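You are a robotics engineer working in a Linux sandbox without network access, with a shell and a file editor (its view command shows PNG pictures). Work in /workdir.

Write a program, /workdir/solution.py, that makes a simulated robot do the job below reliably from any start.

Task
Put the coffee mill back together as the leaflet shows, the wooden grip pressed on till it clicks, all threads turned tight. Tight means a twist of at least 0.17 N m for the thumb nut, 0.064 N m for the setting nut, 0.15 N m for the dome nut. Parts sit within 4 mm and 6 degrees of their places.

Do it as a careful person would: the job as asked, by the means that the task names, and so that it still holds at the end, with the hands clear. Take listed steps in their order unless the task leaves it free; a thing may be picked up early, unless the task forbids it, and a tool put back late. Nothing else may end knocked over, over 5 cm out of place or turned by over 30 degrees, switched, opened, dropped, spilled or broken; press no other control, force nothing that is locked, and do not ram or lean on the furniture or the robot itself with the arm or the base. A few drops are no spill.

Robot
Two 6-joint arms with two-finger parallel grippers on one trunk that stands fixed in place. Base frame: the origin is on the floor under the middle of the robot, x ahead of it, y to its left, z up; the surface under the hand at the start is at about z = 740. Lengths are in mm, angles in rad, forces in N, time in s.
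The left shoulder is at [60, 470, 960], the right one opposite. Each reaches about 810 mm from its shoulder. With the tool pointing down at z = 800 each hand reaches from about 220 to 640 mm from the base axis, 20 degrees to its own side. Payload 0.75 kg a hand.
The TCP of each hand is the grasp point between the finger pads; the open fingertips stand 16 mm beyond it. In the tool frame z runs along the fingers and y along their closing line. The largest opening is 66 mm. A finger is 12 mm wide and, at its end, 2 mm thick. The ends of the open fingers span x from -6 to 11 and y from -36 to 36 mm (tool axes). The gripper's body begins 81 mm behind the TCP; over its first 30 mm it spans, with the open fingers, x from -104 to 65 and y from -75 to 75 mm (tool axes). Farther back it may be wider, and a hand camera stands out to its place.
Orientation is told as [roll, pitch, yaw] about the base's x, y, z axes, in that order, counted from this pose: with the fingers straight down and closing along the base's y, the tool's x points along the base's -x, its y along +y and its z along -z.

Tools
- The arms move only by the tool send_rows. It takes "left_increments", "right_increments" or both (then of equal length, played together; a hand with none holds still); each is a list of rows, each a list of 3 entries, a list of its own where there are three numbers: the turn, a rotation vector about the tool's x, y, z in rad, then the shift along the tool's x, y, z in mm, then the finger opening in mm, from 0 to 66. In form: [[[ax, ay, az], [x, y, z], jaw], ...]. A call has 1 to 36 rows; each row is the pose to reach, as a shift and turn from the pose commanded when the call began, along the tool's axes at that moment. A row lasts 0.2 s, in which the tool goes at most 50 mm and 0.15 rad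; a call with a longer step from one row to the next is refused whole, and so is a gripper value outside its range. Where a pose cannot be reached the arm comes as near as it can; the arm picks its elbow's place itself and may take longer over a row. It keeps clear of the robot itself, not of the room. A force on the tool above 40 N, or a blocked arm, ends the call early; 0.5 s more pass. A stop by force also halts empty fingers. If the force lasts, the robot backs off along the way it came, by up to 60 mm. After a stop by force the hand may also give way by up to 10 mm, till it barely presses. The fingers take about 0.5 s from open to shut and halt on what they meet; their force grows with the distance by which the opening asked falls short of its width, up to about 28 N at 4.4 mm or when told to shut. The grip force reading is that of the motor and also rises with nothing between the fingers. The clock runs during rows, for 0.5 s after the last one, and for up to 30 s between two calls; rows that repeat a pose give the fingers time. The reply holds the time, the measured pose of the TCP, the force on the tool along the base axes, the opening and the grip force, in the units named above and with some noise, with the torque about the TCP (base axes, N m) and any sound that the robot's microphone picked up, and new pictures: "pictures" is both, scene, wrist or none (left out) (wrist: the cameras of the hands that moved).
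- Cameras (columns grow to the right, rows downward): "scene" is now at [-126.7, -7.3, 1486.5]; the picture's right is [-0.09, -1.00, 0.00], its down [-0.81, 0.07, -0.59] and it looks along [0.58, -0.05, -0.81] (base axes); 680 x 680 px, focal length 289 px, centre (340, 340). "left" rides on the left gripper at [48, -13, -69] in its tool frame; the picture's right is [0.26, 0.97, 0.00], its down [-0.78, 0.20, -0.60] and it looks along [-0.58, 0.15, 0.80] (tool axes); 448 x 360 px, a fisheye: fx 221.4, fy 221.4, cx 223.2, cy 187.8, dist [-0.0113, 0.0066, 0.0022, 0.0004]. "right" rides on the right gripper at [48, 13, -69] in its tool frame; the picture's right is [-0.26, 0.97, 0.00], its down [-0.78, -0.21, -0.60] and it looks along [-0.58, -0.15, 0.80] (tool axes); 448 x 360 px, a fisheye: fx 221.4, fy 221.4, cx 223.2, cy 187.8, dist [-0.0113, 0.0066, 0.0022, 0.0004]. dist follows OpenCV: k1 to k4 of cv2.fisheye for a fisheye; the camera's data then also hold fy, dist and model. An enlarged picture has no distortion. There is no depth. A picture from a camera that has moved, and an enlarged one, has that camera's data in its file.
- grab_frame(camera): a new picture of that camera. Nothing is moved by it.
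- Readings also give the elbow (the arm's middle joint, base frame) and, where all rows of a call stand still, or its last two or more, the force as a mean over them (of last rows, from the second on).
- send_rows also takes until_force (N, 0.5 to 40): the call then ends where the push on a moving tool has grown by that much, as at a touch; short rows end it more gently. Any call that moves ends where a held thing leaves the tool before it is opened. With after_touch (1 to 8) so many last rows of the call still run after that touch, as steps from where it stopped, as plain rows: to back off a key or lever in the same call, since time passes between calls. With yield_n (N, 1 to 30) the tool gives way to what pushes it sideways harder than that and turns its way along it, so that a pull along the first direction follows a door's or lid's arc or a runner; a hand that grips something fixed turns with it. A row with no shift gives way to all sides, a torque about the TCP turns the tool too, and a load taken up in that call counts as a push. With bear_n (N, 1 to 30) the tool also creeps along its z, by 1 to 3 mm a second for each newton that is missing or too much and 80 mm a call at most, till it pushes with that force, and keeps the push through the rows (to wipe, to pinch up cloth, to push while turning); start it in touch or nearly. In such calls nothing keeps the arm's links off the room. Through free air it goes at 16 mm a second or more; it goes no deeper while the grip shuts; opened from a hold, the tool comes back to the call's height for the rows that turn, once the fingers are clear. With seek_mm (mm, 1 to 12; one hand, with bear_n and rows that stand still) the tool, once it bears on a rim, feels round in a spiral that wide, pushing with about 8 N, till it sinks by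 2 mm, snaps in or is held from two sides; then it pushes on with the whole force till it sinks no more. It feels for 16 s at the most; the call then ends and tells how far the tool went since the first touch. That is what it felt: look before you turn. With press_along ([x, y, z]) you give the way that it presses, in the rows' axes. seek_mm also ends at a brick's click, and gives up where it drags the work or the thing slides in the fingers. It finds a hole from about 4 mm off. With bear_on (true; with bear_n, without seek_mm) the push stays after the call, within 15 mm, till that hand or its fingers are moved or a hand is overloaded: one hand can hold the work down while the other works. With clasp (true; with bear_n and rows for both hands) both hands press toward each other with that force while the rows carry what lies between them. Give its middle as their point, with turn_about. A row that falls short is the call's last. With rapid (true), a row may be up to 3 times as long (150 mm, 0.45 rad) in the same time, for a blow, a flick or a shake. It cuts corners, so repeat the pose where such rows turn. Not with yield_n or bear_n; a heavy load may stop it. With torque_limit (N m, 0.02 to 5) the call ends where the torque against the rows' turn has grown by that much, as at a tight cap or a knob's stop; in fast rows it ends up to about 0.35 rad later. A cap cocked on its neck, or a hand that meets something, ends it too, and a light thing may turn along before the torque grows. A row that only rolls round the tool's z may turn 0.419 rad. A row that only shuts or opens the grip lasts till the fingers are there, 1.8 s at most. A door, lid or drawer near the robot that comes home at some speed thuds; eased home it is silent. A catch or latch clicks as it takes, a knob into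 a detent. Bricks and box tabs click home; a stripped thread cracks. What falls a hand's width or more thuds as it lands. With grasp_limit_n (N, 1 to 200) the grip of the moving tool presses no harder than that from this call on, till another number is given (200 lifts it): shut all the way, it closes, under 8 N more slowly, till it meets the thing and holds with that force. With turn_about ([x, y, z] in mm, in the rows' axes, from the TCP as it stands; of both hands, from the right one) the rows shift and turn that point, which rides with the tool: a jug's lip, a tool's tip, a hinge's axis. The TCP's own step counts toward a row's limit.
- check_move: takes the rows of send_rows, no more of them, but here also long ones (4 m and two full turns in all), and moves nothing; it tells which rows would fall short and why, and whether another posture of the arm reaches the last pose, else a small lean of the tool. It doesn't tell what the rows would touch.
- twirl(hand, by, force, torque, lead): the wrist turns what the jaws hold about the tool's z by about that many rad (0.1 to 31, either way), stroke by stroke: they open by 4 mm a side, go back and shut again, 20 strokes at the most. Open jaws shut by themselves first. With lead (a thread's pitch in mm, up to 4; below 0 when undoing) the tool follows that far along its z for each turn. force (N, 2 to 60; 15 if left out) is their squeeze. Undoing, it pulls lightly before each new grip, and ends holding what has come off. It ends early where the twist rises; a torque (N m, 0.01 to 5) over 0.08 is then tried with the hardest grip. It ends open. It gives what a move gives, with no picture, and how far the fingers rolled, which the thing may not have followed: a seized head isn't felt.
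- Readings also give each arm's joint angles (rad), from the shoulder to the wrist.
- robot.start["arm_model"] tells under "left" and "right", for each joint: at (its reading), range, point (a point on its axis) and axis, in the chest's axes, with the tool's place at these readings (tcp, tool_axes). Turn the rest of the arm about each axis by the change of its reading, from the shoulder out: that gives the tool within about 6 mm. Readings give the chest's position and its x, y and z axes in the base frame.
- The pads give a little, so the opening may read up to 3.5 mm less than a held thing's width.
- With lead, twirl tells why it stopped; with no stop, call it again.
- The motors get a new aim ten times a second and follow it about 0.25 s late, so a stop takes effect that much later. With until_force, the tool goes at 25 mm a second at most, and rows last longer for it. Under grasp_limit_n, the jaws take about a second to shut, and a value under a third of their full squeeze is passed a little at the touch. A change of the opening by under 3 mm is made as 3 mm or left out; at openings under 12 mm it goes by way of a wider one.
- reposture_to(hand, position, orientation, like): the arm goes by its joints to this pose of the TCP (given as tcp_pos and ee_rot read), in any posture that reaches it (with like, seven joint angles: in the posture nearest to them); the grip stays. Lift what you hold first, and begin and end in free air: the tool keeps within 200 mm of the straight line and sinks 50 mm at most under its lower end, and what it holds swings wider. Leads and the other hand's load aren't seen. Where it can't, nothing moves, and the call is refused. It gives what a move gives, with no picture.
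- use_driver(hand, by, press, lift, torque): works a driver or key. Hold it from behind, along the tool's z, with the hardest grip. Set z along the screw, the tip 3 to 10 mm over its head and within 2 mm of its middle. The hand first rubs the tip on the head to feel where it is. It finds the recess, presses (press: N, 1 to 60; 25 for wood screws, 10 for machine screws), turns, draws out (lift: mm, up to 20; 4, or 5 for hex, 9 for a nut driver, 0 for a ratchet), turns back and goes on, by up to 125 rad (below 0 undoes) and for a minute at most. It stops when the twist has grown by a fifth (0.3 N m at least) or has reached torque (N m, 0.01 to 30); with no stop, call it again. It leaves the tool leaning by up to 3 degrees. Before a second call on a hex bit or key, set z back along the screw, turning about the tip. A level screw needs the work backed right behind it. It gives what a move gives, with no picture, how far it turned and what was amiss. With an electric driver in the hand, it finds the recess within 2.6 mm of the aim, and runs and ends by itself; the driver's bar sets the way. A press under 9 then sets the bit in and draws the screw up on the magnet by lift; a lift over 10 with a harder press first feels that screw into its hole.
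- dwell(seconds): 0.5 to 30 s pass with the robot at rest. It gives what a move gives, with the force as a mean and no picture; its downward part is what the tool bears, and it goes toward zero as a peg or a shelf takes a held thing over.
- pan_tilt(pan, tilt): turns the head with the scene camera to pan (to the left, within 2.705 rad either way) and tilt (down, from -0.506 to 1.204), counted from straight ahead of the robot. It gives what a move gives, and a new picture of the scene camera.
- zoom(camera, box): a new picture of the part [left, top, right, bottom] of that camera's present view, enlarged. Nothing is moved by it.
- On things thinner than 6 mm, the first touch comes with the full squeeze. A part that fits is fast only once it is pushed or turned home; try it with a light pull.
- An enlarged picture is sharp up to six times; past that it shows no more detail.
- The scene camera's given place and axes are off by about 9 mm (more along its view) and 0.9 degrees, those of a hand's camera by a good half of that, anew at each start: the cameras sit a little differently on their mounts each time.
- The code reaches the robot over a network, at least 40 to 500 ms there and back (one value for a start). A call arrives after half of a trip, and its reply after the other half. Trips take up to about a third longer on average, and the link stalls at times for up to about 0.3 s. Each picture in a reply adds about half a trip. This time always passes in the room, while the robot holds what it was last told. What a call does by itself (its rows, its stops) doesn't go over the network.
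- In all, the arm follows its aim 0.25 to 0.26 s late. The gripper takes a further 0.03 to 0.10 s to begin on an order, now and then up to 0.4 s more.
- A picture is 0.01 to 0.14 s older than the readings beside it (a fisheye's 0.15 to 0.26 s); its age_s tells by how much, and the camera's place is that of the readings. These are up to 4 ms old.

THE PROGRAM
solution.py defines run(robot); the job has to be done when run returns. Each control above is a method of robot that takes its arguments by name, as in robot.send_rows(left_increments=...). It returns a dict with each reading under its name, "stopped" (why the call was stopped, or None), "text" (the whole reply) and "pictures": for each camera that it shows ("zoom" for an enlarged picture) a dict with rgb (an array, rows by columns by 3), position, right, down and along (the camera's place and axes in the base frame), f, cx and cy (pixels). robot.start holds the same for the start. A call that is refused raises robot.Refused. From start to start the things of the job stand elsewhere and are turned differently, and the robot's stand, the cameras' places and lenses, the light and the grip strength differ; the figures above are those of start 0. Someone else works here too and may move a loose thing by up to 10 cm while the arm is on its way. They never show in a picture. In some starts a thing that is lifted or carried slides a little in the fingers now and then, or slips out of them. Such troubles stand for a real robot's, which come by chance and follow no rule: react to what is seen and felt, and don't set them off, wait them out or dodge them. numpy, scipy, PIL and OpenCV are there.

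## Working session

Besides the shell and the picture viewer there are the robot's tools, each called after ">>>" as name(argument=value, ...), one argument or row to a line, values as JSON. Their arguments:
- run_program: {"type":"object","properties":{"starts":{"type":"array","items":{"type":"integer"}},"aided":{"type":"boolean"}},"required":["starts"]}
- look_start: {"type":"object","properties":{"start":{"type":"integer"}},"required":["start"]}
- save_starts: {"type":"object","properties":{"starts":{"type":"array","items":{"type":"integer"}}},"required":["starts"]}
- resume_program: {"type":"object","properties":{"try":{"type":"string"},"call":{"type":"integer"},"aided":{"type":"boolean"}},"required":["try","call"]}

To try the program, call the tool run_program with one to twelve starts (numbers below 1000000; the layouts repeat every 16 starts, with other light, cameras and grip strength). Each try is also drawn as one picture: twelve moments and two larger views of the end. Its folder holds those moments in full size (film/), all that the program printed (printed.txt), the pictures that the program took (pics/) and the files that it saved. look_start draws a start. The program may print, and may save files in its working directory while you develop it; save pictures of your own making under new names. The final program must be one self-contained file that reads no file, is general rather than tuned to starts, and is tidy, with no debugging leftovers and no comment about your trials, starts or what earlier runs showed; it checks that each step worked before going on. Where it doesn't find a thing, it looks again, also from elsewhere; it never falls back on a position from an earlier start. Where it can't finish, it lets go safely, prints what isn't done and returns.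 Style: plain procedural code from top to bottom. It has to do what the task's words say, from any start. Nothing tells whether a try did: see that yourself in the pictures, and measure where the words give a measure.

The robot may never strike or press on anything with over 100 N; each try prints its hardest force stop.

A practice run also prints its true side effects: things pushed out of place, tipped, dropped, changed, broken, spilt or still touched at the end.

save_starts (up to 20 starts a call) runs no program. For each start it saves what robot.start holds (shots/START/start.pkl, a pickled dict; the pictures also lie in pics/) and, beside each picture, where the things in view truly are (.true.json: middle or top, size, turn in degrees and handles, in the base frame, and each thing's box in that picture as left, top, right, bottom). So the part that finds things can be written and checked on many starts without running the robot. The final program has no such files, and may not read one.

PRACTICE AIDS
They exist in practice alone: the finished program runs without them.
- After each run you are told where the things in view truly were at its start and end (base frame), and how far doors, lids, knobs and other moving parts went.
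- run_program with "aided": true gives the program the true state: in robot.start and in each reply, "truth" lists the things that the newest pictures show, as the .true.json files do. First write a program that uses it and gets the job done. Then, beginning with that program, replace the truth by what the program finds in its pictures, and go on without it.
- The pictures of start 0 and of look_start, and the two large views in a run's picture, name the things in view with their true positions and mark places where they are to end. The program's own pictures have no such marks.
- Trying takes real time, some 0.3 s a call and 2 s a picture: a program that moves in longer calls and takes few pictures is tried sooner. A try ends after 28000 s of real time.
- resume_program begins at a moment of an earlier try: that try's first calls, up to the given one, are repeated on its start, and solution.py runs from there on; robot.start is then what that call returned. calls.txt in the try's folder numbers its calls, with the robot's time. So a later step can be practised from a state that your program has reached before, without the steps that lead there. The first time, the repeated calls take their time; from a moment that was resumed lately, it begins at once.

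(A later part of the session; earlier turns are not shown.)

View /tmp/a.png

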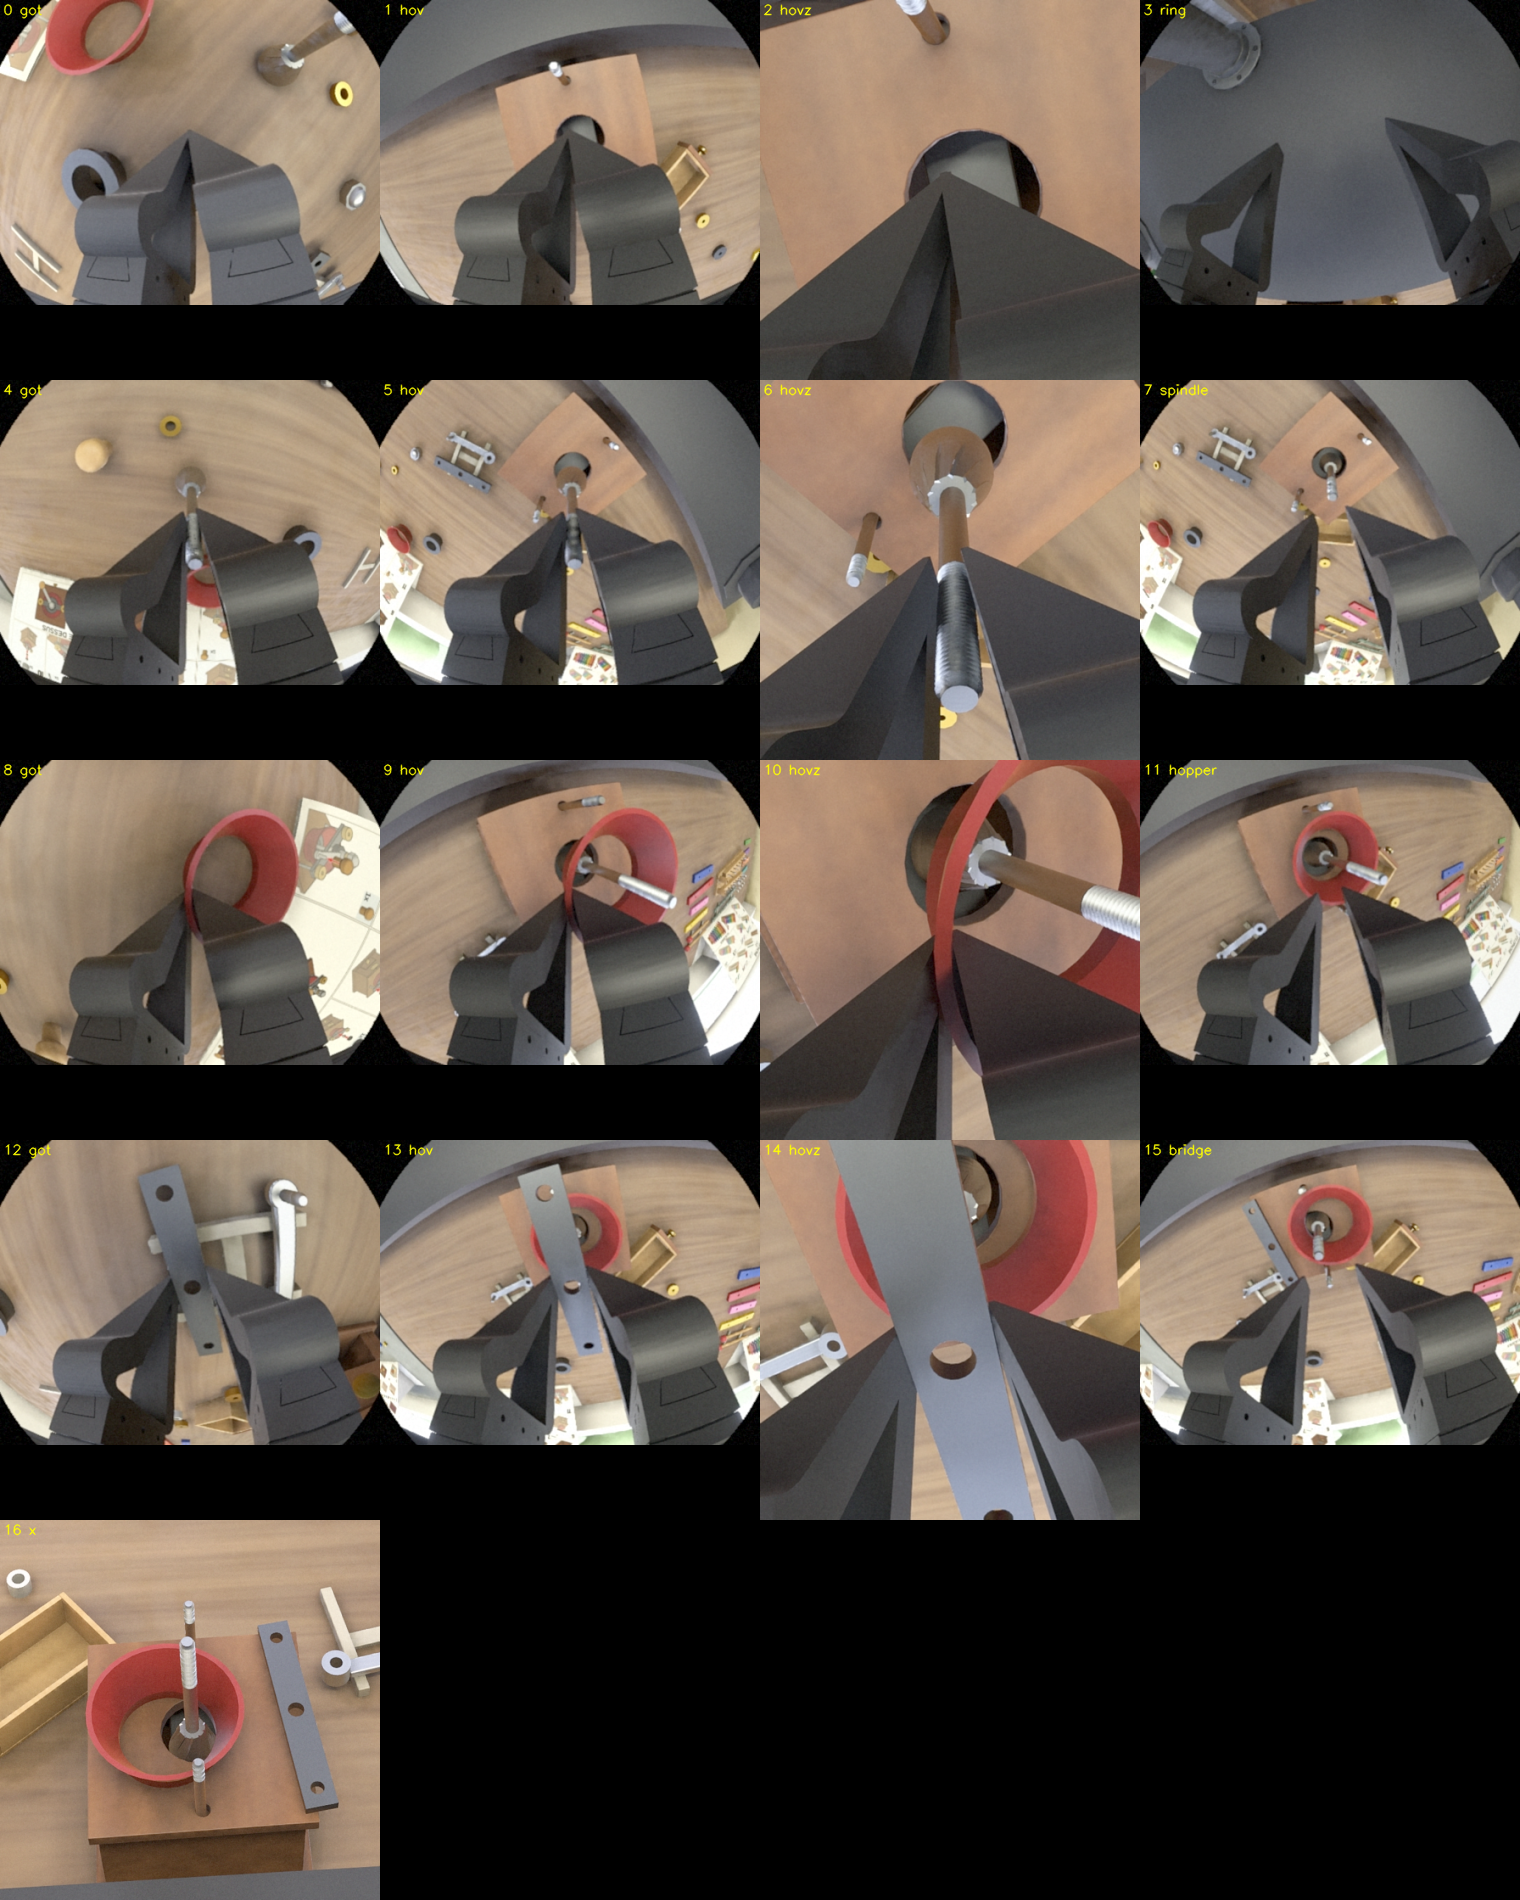

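```bash
cd /workdir && ls && ls dev src runs && cat mkx.sh
```

```text
__pycache__
dev
mkx.sh
pics
runs
shots
solution.py
src
start0
dev:
ba.py
base0.py
cal.pkl
dims.json
err.py
err2.py
fit1.py
fit2.py
fit3.py
fit3b.py
fit3c.py
fit4.py
fit5.py
handfit.py
kin.py
lagfit.py
lagfit2.py
lagshow.py
lay.py
layouts.pkl
models.py
mounts.pkl
plantest.py
plantest2.py
sh.py
tile.py
vis0.py
world.pkl

runs:
002_start9
003_start9
004_start9
005_start9
006_start9
007_start0
007_start1
007_start10
007_start13
007_start2
007_start3
007_start4
007_start6
008_start9
009_start9
010_start9
011_start9
012_start0
012_start1
012_start2
012_start3
012_start4
012_start9
013_start9
014_start9
015_start9

src:
x_arm.py
x_plan.py
#!/bin/bash
cd /workdir; (cat dev/vis0.py; sed 's/^from vis0 import \*//; /^if os.path.exists/,+1d' dev/models.py; cat src/x_arm.py src/x_plan.py; cat) > solution.py; python3 -m py_compile solution.py
```

```bash
cd /workdir && cat src/x_arm.py
```

```text
import pickle
np.set_printoptions(precision=1,suppress=True,linewidth=200)
DOWN=np.diag([-1.,1,-1])
SHOULDER={'left':np.array([60.,470,960]),'right':np.array([60.,-470,960])}
UPPER,FORE,HAND=305.85,300.0,199.7
S={};LOG=[];SHOTS=[];LAG=[]
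ARM={h:dict(cmd=None,way=np.zeros(6),bias=np.zeros(6),jaw=66.,off=np.zeros(6)) for h in SHOULDER}
BAND=np.array([5,13,6,3,3,6])*1e-3; SAG=np.array([0,2.45,2.2,40,15,40])*1e-3
def Rx(a): return turn([a,0,0])
def Ry(a): return turn([0,a,0])
def Rz(a): return turn([0,0,a])
def rotvec(R): return Ro.from_matrix(R[:3,:3]).as_rotvec()
def chain(h,q):
    R0=Rz(q[0]);A=R0@Ry(q[1]); B=A@Ry(q[2]); C=B@Rz(q[3]); D=C@Ry(q[4]); E=D@Rz(q[5])
    s=SHOULDER[h]; e=s+UPPER*A[:,2]; w=e+FORE*B[:,2]
    return np.array([s,s,e,w,w,w]),np.array([[0,0,1],R0[:,1],A[:,1],B[:,2],C[:,1],D[:,2]]),frame(w+HAND*E[:,2],E)
def fk(h,q): return chain(h,q)[2]
def grav(h,q):
    P,Z,T=chain(h,q)
    ms=[(0.8,(P[1]+P[2])/2,2),(0.9,(P[2]+P[3])/2,3),(0.9,apply(T,[-12,0,-115]),6)]
    return np.array([sum(Z[j]@np.cross(c-P[j],[0,0,-9.81e-3*m]) for m,c,n in ms if j<n) for j in range(6)])
def ik(h,T,lim=1):
    w=T[:3,3]-HAND*T[:3,2]-SHOULDER[h]; d=np.linalg.norm(w)
    c=(d*d-UPPER**2-FORE**2)/(2*UPPER*FORE)
    if c>lim: return None
    e=np.arccos(c)
    q=[np.arctan2(w[1],w[0]),np.arccos(w[2]/d)-np.arctan2(FORE*np.sin(e),UPPER+FORE*c),e]
    M=(Rz(q[0])@Ry(q[1]+e)).T@T[:3,:3]
    return np.array(q+[np.arctan2(M[1,2],M[0,2]),np.arccos(M[2,2]),np.arctan2(M[2,1],-M[2,0])])
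def aim(p,yaw,tilt=0,roll=0): return frame(p,Rz(np.radians(yaw))@Ry(-np.radians(tilt))@Rx(np.radians(roll))@DOWN)
def up(T,z): return frame([0,0,z])@T
def call(name,**k):
    r=getattr(S['robot'],name)(**k)
    if 'left_tcp_pos' in r: S['r']=r
    LOG.append((name,k,{a:b for a,b in r.items() if a!='pictures'}))
    return r
def joints(h): return ik(h,frame(S['r'][h+'_tcp_pos'],Ro.from_euler('xyz',S['r'][h+'_ee_rot']).as_matrix()@DOWN))
def tool(h): return fk(h,joints(h)+ARM[h]['off'])
def lag(h,q):
    g=grav(h,q)
    return (ARM[h]['way']*[4,3+1.25*abs(g[1]),8,2.6,2.1,5]-g*[0,2.45,2.75,10,6,0])/1000+ARM[h]['bias']
def rebase(h):
    a=ARM[h]; a['goal']=joints(h); a['bias']+=a['cmd']-a['goal']-lag(h,a['goal'])
def sync(h):
    a=ARM[h]; a['bias']*=0; a['way']*=0; a['goal']=joints(h); q=a['cmd']=a['goal']+lag(h,a['goal']); T=fk(h,q)
    call('reposture_to',hand=h,position=list(T[:3,3]),orientation=list(Ro.from_matrix(T[:3,:3]@DOWN).as_euler('xyz')),like=S['r'][h+'_joint angles'])
def adopt(h):
    a=ARM[h]; a['cmd']=a['goal']=joints(h); a['way']*=0
def play(h,Q,jaw=None,**k):
    a=ARM[h]; a['jaw']=a['jaw'] if jaw is None else jaw; q0=joints(h)
    for i in range(0,len(Q),36):
        C=inv(fk(h,a['cmd'])); rows=[]
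        for q in Q[i:i+36]:
            a['way']=np.clip(a['way']+(q-a['goal'])/.002,-1,1); a['goal']=q; a['cmd']=q+lag(h,q)
            D=C@fk(h,a['cmd']); rows.append([list(rotvec(D)),list(D[:3,3]),float(a['jaw'])])
        r=call('send_rows',**{h+'_increments':rows},**k)
        if 'out of reach' in r['text']: print('REACH',[l for l in r['text'].split('\n') if 'reach' in l])
        if r['stopped']: print('STOP',r['stopped']); adopt(h); return r
    LAG.append((h,q0,joints(h),a['cmd'],a['way']))
    return r
def move(h,T,speed=30,straight=True,jaw=None,**k):
    a=ARM[h]; A=fk(h,a['goal']+a['off']); q0,q1=a['goal'],ik(h,T)-a['off']
    n=int(np.ceil(1.6*max(np.linalg.norm(T[:3,3]-A[:3,3])/speed,np.abs(q1-q0)[:3].sum()/.12,(np.linalg.norm(rotvec(inv(A)@T))+.3*np.abs(q1-q0)[3:].max())/min(.12,speed/200),.1)))
    s=(1-np.cos(np.pi*np.arange(1,n+1)/n))/2
    Q=[ik(h,nudge(A,t*np.r_[T[:3,3]-A[:3,3],rotvec(T@inv(A))]))-a['off'] if straight else q0+t*(q1-q0) for t in s]
    return play(h,Q,jaw,**k)
def trim(h,T,tol=.7,n=6,at=(0,0,10)):
    a=ARM[h]
    for i in range(n+1):
        P,Z,X=chain(h,joints(h)+a['off']); d=np.r_[apply(T,at)-apply(X,at),rotvec(T@inv(X))]
        if i==n or (np.hypot(*d[:2])<tol and abs(d[5])<.012): return i,(-d*[1,1,1,57,57,57]).round(1)
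        d[5]*=abs(d[5])>.008; W=np.array([1,1,0,10,10,60]); free=[0,3,4,5]; dq=np.zeros(6)
        J=(np.hstack([np.cross(Z,apply(X,at)-P),Z])*W)[free]; dq[free]=np.linalg.solve(J@J.T+np.diag([300,30,30,30]),J@(d*W))
        play(h,[a['goal']+.6*dq])
def jaws(h,w,**k): 
    r=play(h,[ARM[h]['goal']]*2,w,**k); return r[h+'_width']
def truth(*names):
    r=call('grab_frame',camera='scene'); S['truth']=r['truth']
    for t in r['truth']:
        if NAMES.get(t['name']) in names: print('  T',t['name'],t['centre'],'yaw',(t['yaw']+270)%360-180,'tilt',t.get('tilt'),t['foot_top_z'])
    B={}
    for b in from_truth(r['truth']): B[b['kind']+('2' if b['kind'] in B else '')]=b['T']
    return B
def shot(cam,tag='',box=None):
    r=call('grab_frame',camera=cam) if box is None else call('zoom',camera=cam,box=box)
    p=r['pictures'][cam if box is None else 'zoom']
    SHOTS.append(dict(cam=cam,tag=tag,pic=p,box=box,read={a:b for a,b in S['r'].items() if a!='pictures'},truth=r.get('truth')))
    return p
def see(tag,P,s=45):
    if 'sv' not in S: S['sv']=view(call('grab_frame',camera='scene')['pictures']['scene'])
    u=project(S['sv'],P); shot('scene',tag,[u[0]-s,u[1]-s,u[0]+s,u[1]+s])
def save(): pickle.dump((SHOTS,LOG,LAG),open('data.pkl','wb'))
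def st(h,tag=''):
    a=ARM[h]; r=S['r']; print(tag,tool(h)[:3,3],'err',fk(h,joints(h))[:3,3]-fk(h,a['goal'])[:3,3],'F',r[h+'_force'],'w',r[h+'_width'])
def begin(robot):
    S['robot']=robot; S['r']=robot.start
    if 'left_tcp_pos' not in S['r']: call('dwell',seconds=.5)
    for h,o in {'left': [0.0016, 0.005, -0.0105, -0.0032, 0.0154, 0.0436], 'right': [-0.0189, -0.0094, 0.0078, 0.0562, -0.0066, 0.0252]}.items():
        ARM[h]['off']=np.array(o); sync(h); ARM[h]['jaw']=66 if S['r'][h+'_grip_force']<5 else 0
def park(h): move(h,aim([300,330 if h=='left' else -330,1000],0),straight=False)
def run(robot):
    begin(robot)
    try: main()
    finally: save()
```

```bash
cd /workdir && cat src/x_plan.py
```

```text
LOW=np.array([-3.0,-1.2,0.4,-1.5,0.35,-2.5]); HIGH=np.array([3.0,1.37,2.7,1.5,2.1,2.5])
def dots(m,spacing=4):
    out=[]
    for a,b,c in m['V'][m['F']]:
        n=int(max(np.linalg.norm([a-b,b-c,c-a],axis=1))/spacing*1.5)+1
        i,j=np.tril_indices(n+1); out.append(a+np.outer(i,b-a)/n+np.outer(j,c-b)/n)
    P=np.vstack([m['V']]+out)
    return P[np.unique(np.round(P/spacing),axis=0,return_index=True)[1]]
MESH={k:build(k) for k in D0}; DOTS={k:dots(m) for k,m in MESH.items()}
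DOTS['board']=np.vstack([DOTS['board'][np.hypot(*DOTS['board'][:,:2].T)>20],dots(mesh(tube(21.5,20.9,8)))]); DOTS['board']=DOTS['board'][np.hypot(*DOTS['board'][:,:2].T)>20]
def planes(V): return np.unique(ConvexHull(V).equations.round(4),axis=0)
SECT=[(16,-6,11,0,2),(-27,-19,24,0,23),(-50,-28,32,5,31),(-80,-28,32,6,33)]
FINGER=[planes([(x,y,s[0]) for s in pair for x in s[1:3] for y in s[3:]]) for pair in zip(SECT,SECT[1:])]
BODY=[planes(v) for v in([(a*x,b*y,z) for a in(-1,1) for b in(-1,1) for x,y in((21,75),(33,25)) for z in(-80,-104)],box(30,65,-29,29,-92,-65)[0],box(-116,-20,-24,24,-148,-96)[0],box(-32,32,-32,32,-230,-100)[0])]
def gap(P,pieces): return min((P@e[:,:3].T+e[:,3]).max(1).min(initial=99) for e in pieces)
FIXED=np.array([(x,y,z) for x in(180,150,120) for y in range(-400,401,8) for z in(810,830)]+[(730+(z-740)*.15,y,z) for y in range(-560,-50,12) for z in range(740,1100,12)],float)
def clearance(T,jaw,P,own=None):
    P=apply(inv(T),P); P=P[(np.abs(P-[-25,0,-105])<[115,100,145]).all(1)]
    F=np.c_[P[:,0],np.abs(P[:,1])-jaw/2,P[:,2]]
    c=min(gap(P,BODY),gap(F,FINGER)+2,25)
    if own is not None:
        P=apply(inv(T),own); F=np.c_[P[:,0],np.abs(P[:,1])-jaw/2,P[:,2]]
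        c=min(c,gap(P,BODY)*2,25 if gap(F,FINGER)>.8 else -1)
    return c
def grips(kind):
    ring=lambda n,a=0:[a+360*i/n for i in range(n)]
    L={'case':[(-52.9,y,z,(90,-90),8) for y in(-12,0,12) for z in(66,71)]+[(x,-49.7,z,(0,),14.3) for x in(-12,0) for z in(66,71)],
     'board':[(s*41.2,0,1.5,(90,-90),41.6) for s in(-1,1)]+[(0,s*41.2,1.5,(0,180),41.6) for s in(-1,1)],
     'tray':[(x,0,14,(0,180),56.8) for x in(-22,)]+[(-22,s*26.5,16,(0,180),3.8) for s in(-1,1)],
     'ring':[(0,0,17,ring(24),52)],'spindle':[(0,0,82,ring(24),8)],'bridge':[(0,0,-3,(90,-90),18)],'thumb':[(0,0,2.5,ring(12,15),24.1)],'setting':[(0,0,2,ring(10),32.3)],
     'dome':[(0,0,2,ring(8,22.5),23.3)],'spacer':[(0,0,2.5,ring(24),16)],'collar':[(0,0,2,ring(24),18)],'crank':[(0,-30,-3,(90,-90),10.8)],'grip':[(0,0,17,ring(24),28)]}
    if kind=='hopper': return [(flat(0,0,0,np.radians(a))@frame([0,-37.5,24],Rx(np.radians(27)))@aim([0,0,0],y,t)@frame([-2,0,-8]),3,abs(t)) for a in ring(24) for y in(0,180) for t in(0,-20,20)]
    out=[]
    for x,y,low,yaws,w in L[kind]:
        for t in(0,12,24,35,43,50,56,-12,-24,-35,-43,-50):
            r=np.radians(t)
            out+=[(aim([x,y,low+5*np.cos(r)+8.5*abs(np.sin(r))],a,t)@frame([-3*np.sign(t),0,-11]),w,abs(t)*(1 if t>0 else 1.3)+min(abs(x),abs(y))) for a in yaws]
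    return out
SYM=dict(case=1,board=2,tray=1,bridge=2,crank=1)
def strain(h,T,rise):
    Q=[ik(h,up(T,z)) for z in(0,rise)]
    if any(q is None or (q<LOW).any() or (q>HIGH).any() for q in Q): return None
    return 60*max(0,.75-Q[0][2])+10*abs(Q[0][3])+3*abs(Q[0][5])
def plan(kind,T,goal,others,rise=70,hands=('left','right'),drop=0,upright=False):
    P=np.vstack([apply(t,DOTS[k]) for k,t in others]+[FIXED]); best=[]; memo={}
    def cost(h,X,G,w,rise,own):
        key=(h,tuple((X@G).round(1).ravel()))
        if key not in memo:
            s=strain(h,X@G,rise); c=-1 if s is None else clearance(X@G,min(66,w+(14 if own else 8)),P,apply(X,DOTS[kind]) if own else None)
            memo[key]=np.inf if c<1.5 else s+200/c
        return memo[key]
    n=SYM.get(kind,24)
    for h in hands:
        for G,w,c in grips(kind):
            if upright and G[2,2]>-.99: continue
            c+=cost(h,T,G,w,100,True)
            if c==np.inf: continue
            for i in range(n):
                E=goal@flat(0,0,0,2*np.pi*i/n); best.append((c+cost(h,E@flat(0,0,drop),G,w,rise,False),h,G,w,E))
    b=min(best,key=lambda b:b[0],default=None)
    return b if b and b[0]<np.inf else None
def desc(T): return f"az{np.degrees(np.arctan2(T[1,1],T[0,1]))-90:.0f}/t{np.degrees(np.arccos(-T[2,2].clip(-1,1)))*(1 if T[2,0]<=1e-6 else -1):.0f}"
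SEAT=dict(board=flat(0,0,84),tray=flat(-12.5,0,8.5),ring=flat(0,0,72),spindle=flat(0,0,67),hopper=flat(0,0,92),bridge=flat(0,0,124),thumb=flat(0,50,130),thumb2=flat(0,-50,130),spacer=flat(0,0,130),setting=flat(0,0,142),crank=flat(0,0,152,-np.pi/4),collar=flat(0,0,166),dome=flat(0,0,174),grip=flat(-56.6,-56.6,157))

def others(B,name): return [(n.strip('2'),t) for n,t in B.items() if n!=name]
def over(h,T,z=990,**k):
    ARM[h]['bias']*=0
    A=tool(h)
    if A[2,3]<z-30:
        for r in(0,15,30,50,70):
            X=frame(np.r_[unit(SHOULDER[h][:2]-A[:2,3])*r,z-A[2,3]])@A
            if ik(h,X,.85) is not None: break
        move(h,X,straight=False)
    for r in(0,15,30,50,70):
        X=frame(np.r_[unit(SHOULDER[h][:2]-T[:2,3])*r,max(0,z-T[2,3])])@T
        if ik(h,X,.85) is not None: break
    move(h,X,straight=False,**k); move(h,T,straight=False,**k)
def pick(h,T,w):
    over(h,up(T,50),jaw=min(66,w+14)); move(h,up(T,22),12); print('trim',trim(h,up(T,22),1.)); rebase(h); move(h,up(T,5),8); rebase(h); move(h,T,6); print('at',trim(h,T,1,0)); print('w',jaws(h,0)); shot(h,'got')
    move(h,up(T,40),8)
def release(h,w,rise=60):
    a=ARM[h]; a['goal']=joints(h); a['bias']*=0; a['way']*=0; play(h,[a['goal']]*2); jaws(h,min(66,w+10)); rebase(h)
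    T=tool(h); move(h,up(T,15),5); move(h,up(T,rise),15); sync(h)
def extra(): print('   ',[l for l in S['r']['text'].split('\n') if not l.startswith(('left_','right_','chest','head','left joints','right joints'))])
def seek(h,n=8,mm=5):
    C=fk(h,ARM[h]['cmd'])
    call('send_rows',**{h+'_increments':[[[0,0,0],[0,0,0],ARM[h]['jaw']]]*5},bear_n=n,seek_mm=mm,press_along=list(-C[2,:3])); extra(); adopt(h); ARM[h]['bias']*=0; st(h,'seek')
def bring(name,goal,rise,**k):
    kind=name.strip('2'); B=truth(); c,h,G,w,E=plan(kind,B[name],goal,others(B,name),**k); print('==',name,h,round(c),desc(B[name]@G),desc(E@G))
    pick(h,B[name]@G,w); return h,G,w,E
def near(kind,P):
    truth(kind); return min([b['T'] for b in from_truth(S['truth']) if b['kind']==kind],key=lambda T:np.linalg.norm(T[:3,3]-P))
def hover(h,kind,G,E,z):
    over(h,up(E@G,z+25),z=max(990,(E@G)[2,3]+z+25),speed=20); X=near(kind,E[:3,3]); shot(h,'hov'); shot(h,'hovz',[150,90,300,240])
    d=(tool(h)@inv(G))[:3,3]-X[:3,3]; d[2]=0; print('held off',d)
    T=frame(d)@E@G; rebase(h); move(h,up(T,z+3),6); print('trim',trim(h,up(T,z+3),.4,8)); truth(kind); return T

def lower(h,T,z0):
    for z in np.linspace(z0,0,int(z0/15)+2)[1:]:
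        move(h,up(T,z-(4 if z==0 else 0)),4); st(h,f'  z{z:.0f}')
def put(name,entry,stop=False,**k):
    kind=name.strip('2'); B=truth(); C=B['case']; goal=C@SEAT[name]
    if kind in('spacer','setting','crank','collar','dome'): goal[:2,3]=B['spindle'][:2,3]
    h,G,w,E=bring(name,goal,70,**k); T=hover(h,kind,G,E,entry); print('call',len(LOG)); rebase(h)
    z=max(entry-9,-3); move(h,up(T,z),3); st(h,'down')
    if tool(h)[2,3]-T[2,3]>entry-3: seek(h); truth(kind,'case')
    if stop: return h,T
    lower(h,T,max(z,1)); truth(kind); release(h,w,70); truth(kind,'case'); shot(h,name); print('call',len(LOG)); return h,T
def away(h): over(h,aim([300,330 if h=='left' else -330,1000],0))
```

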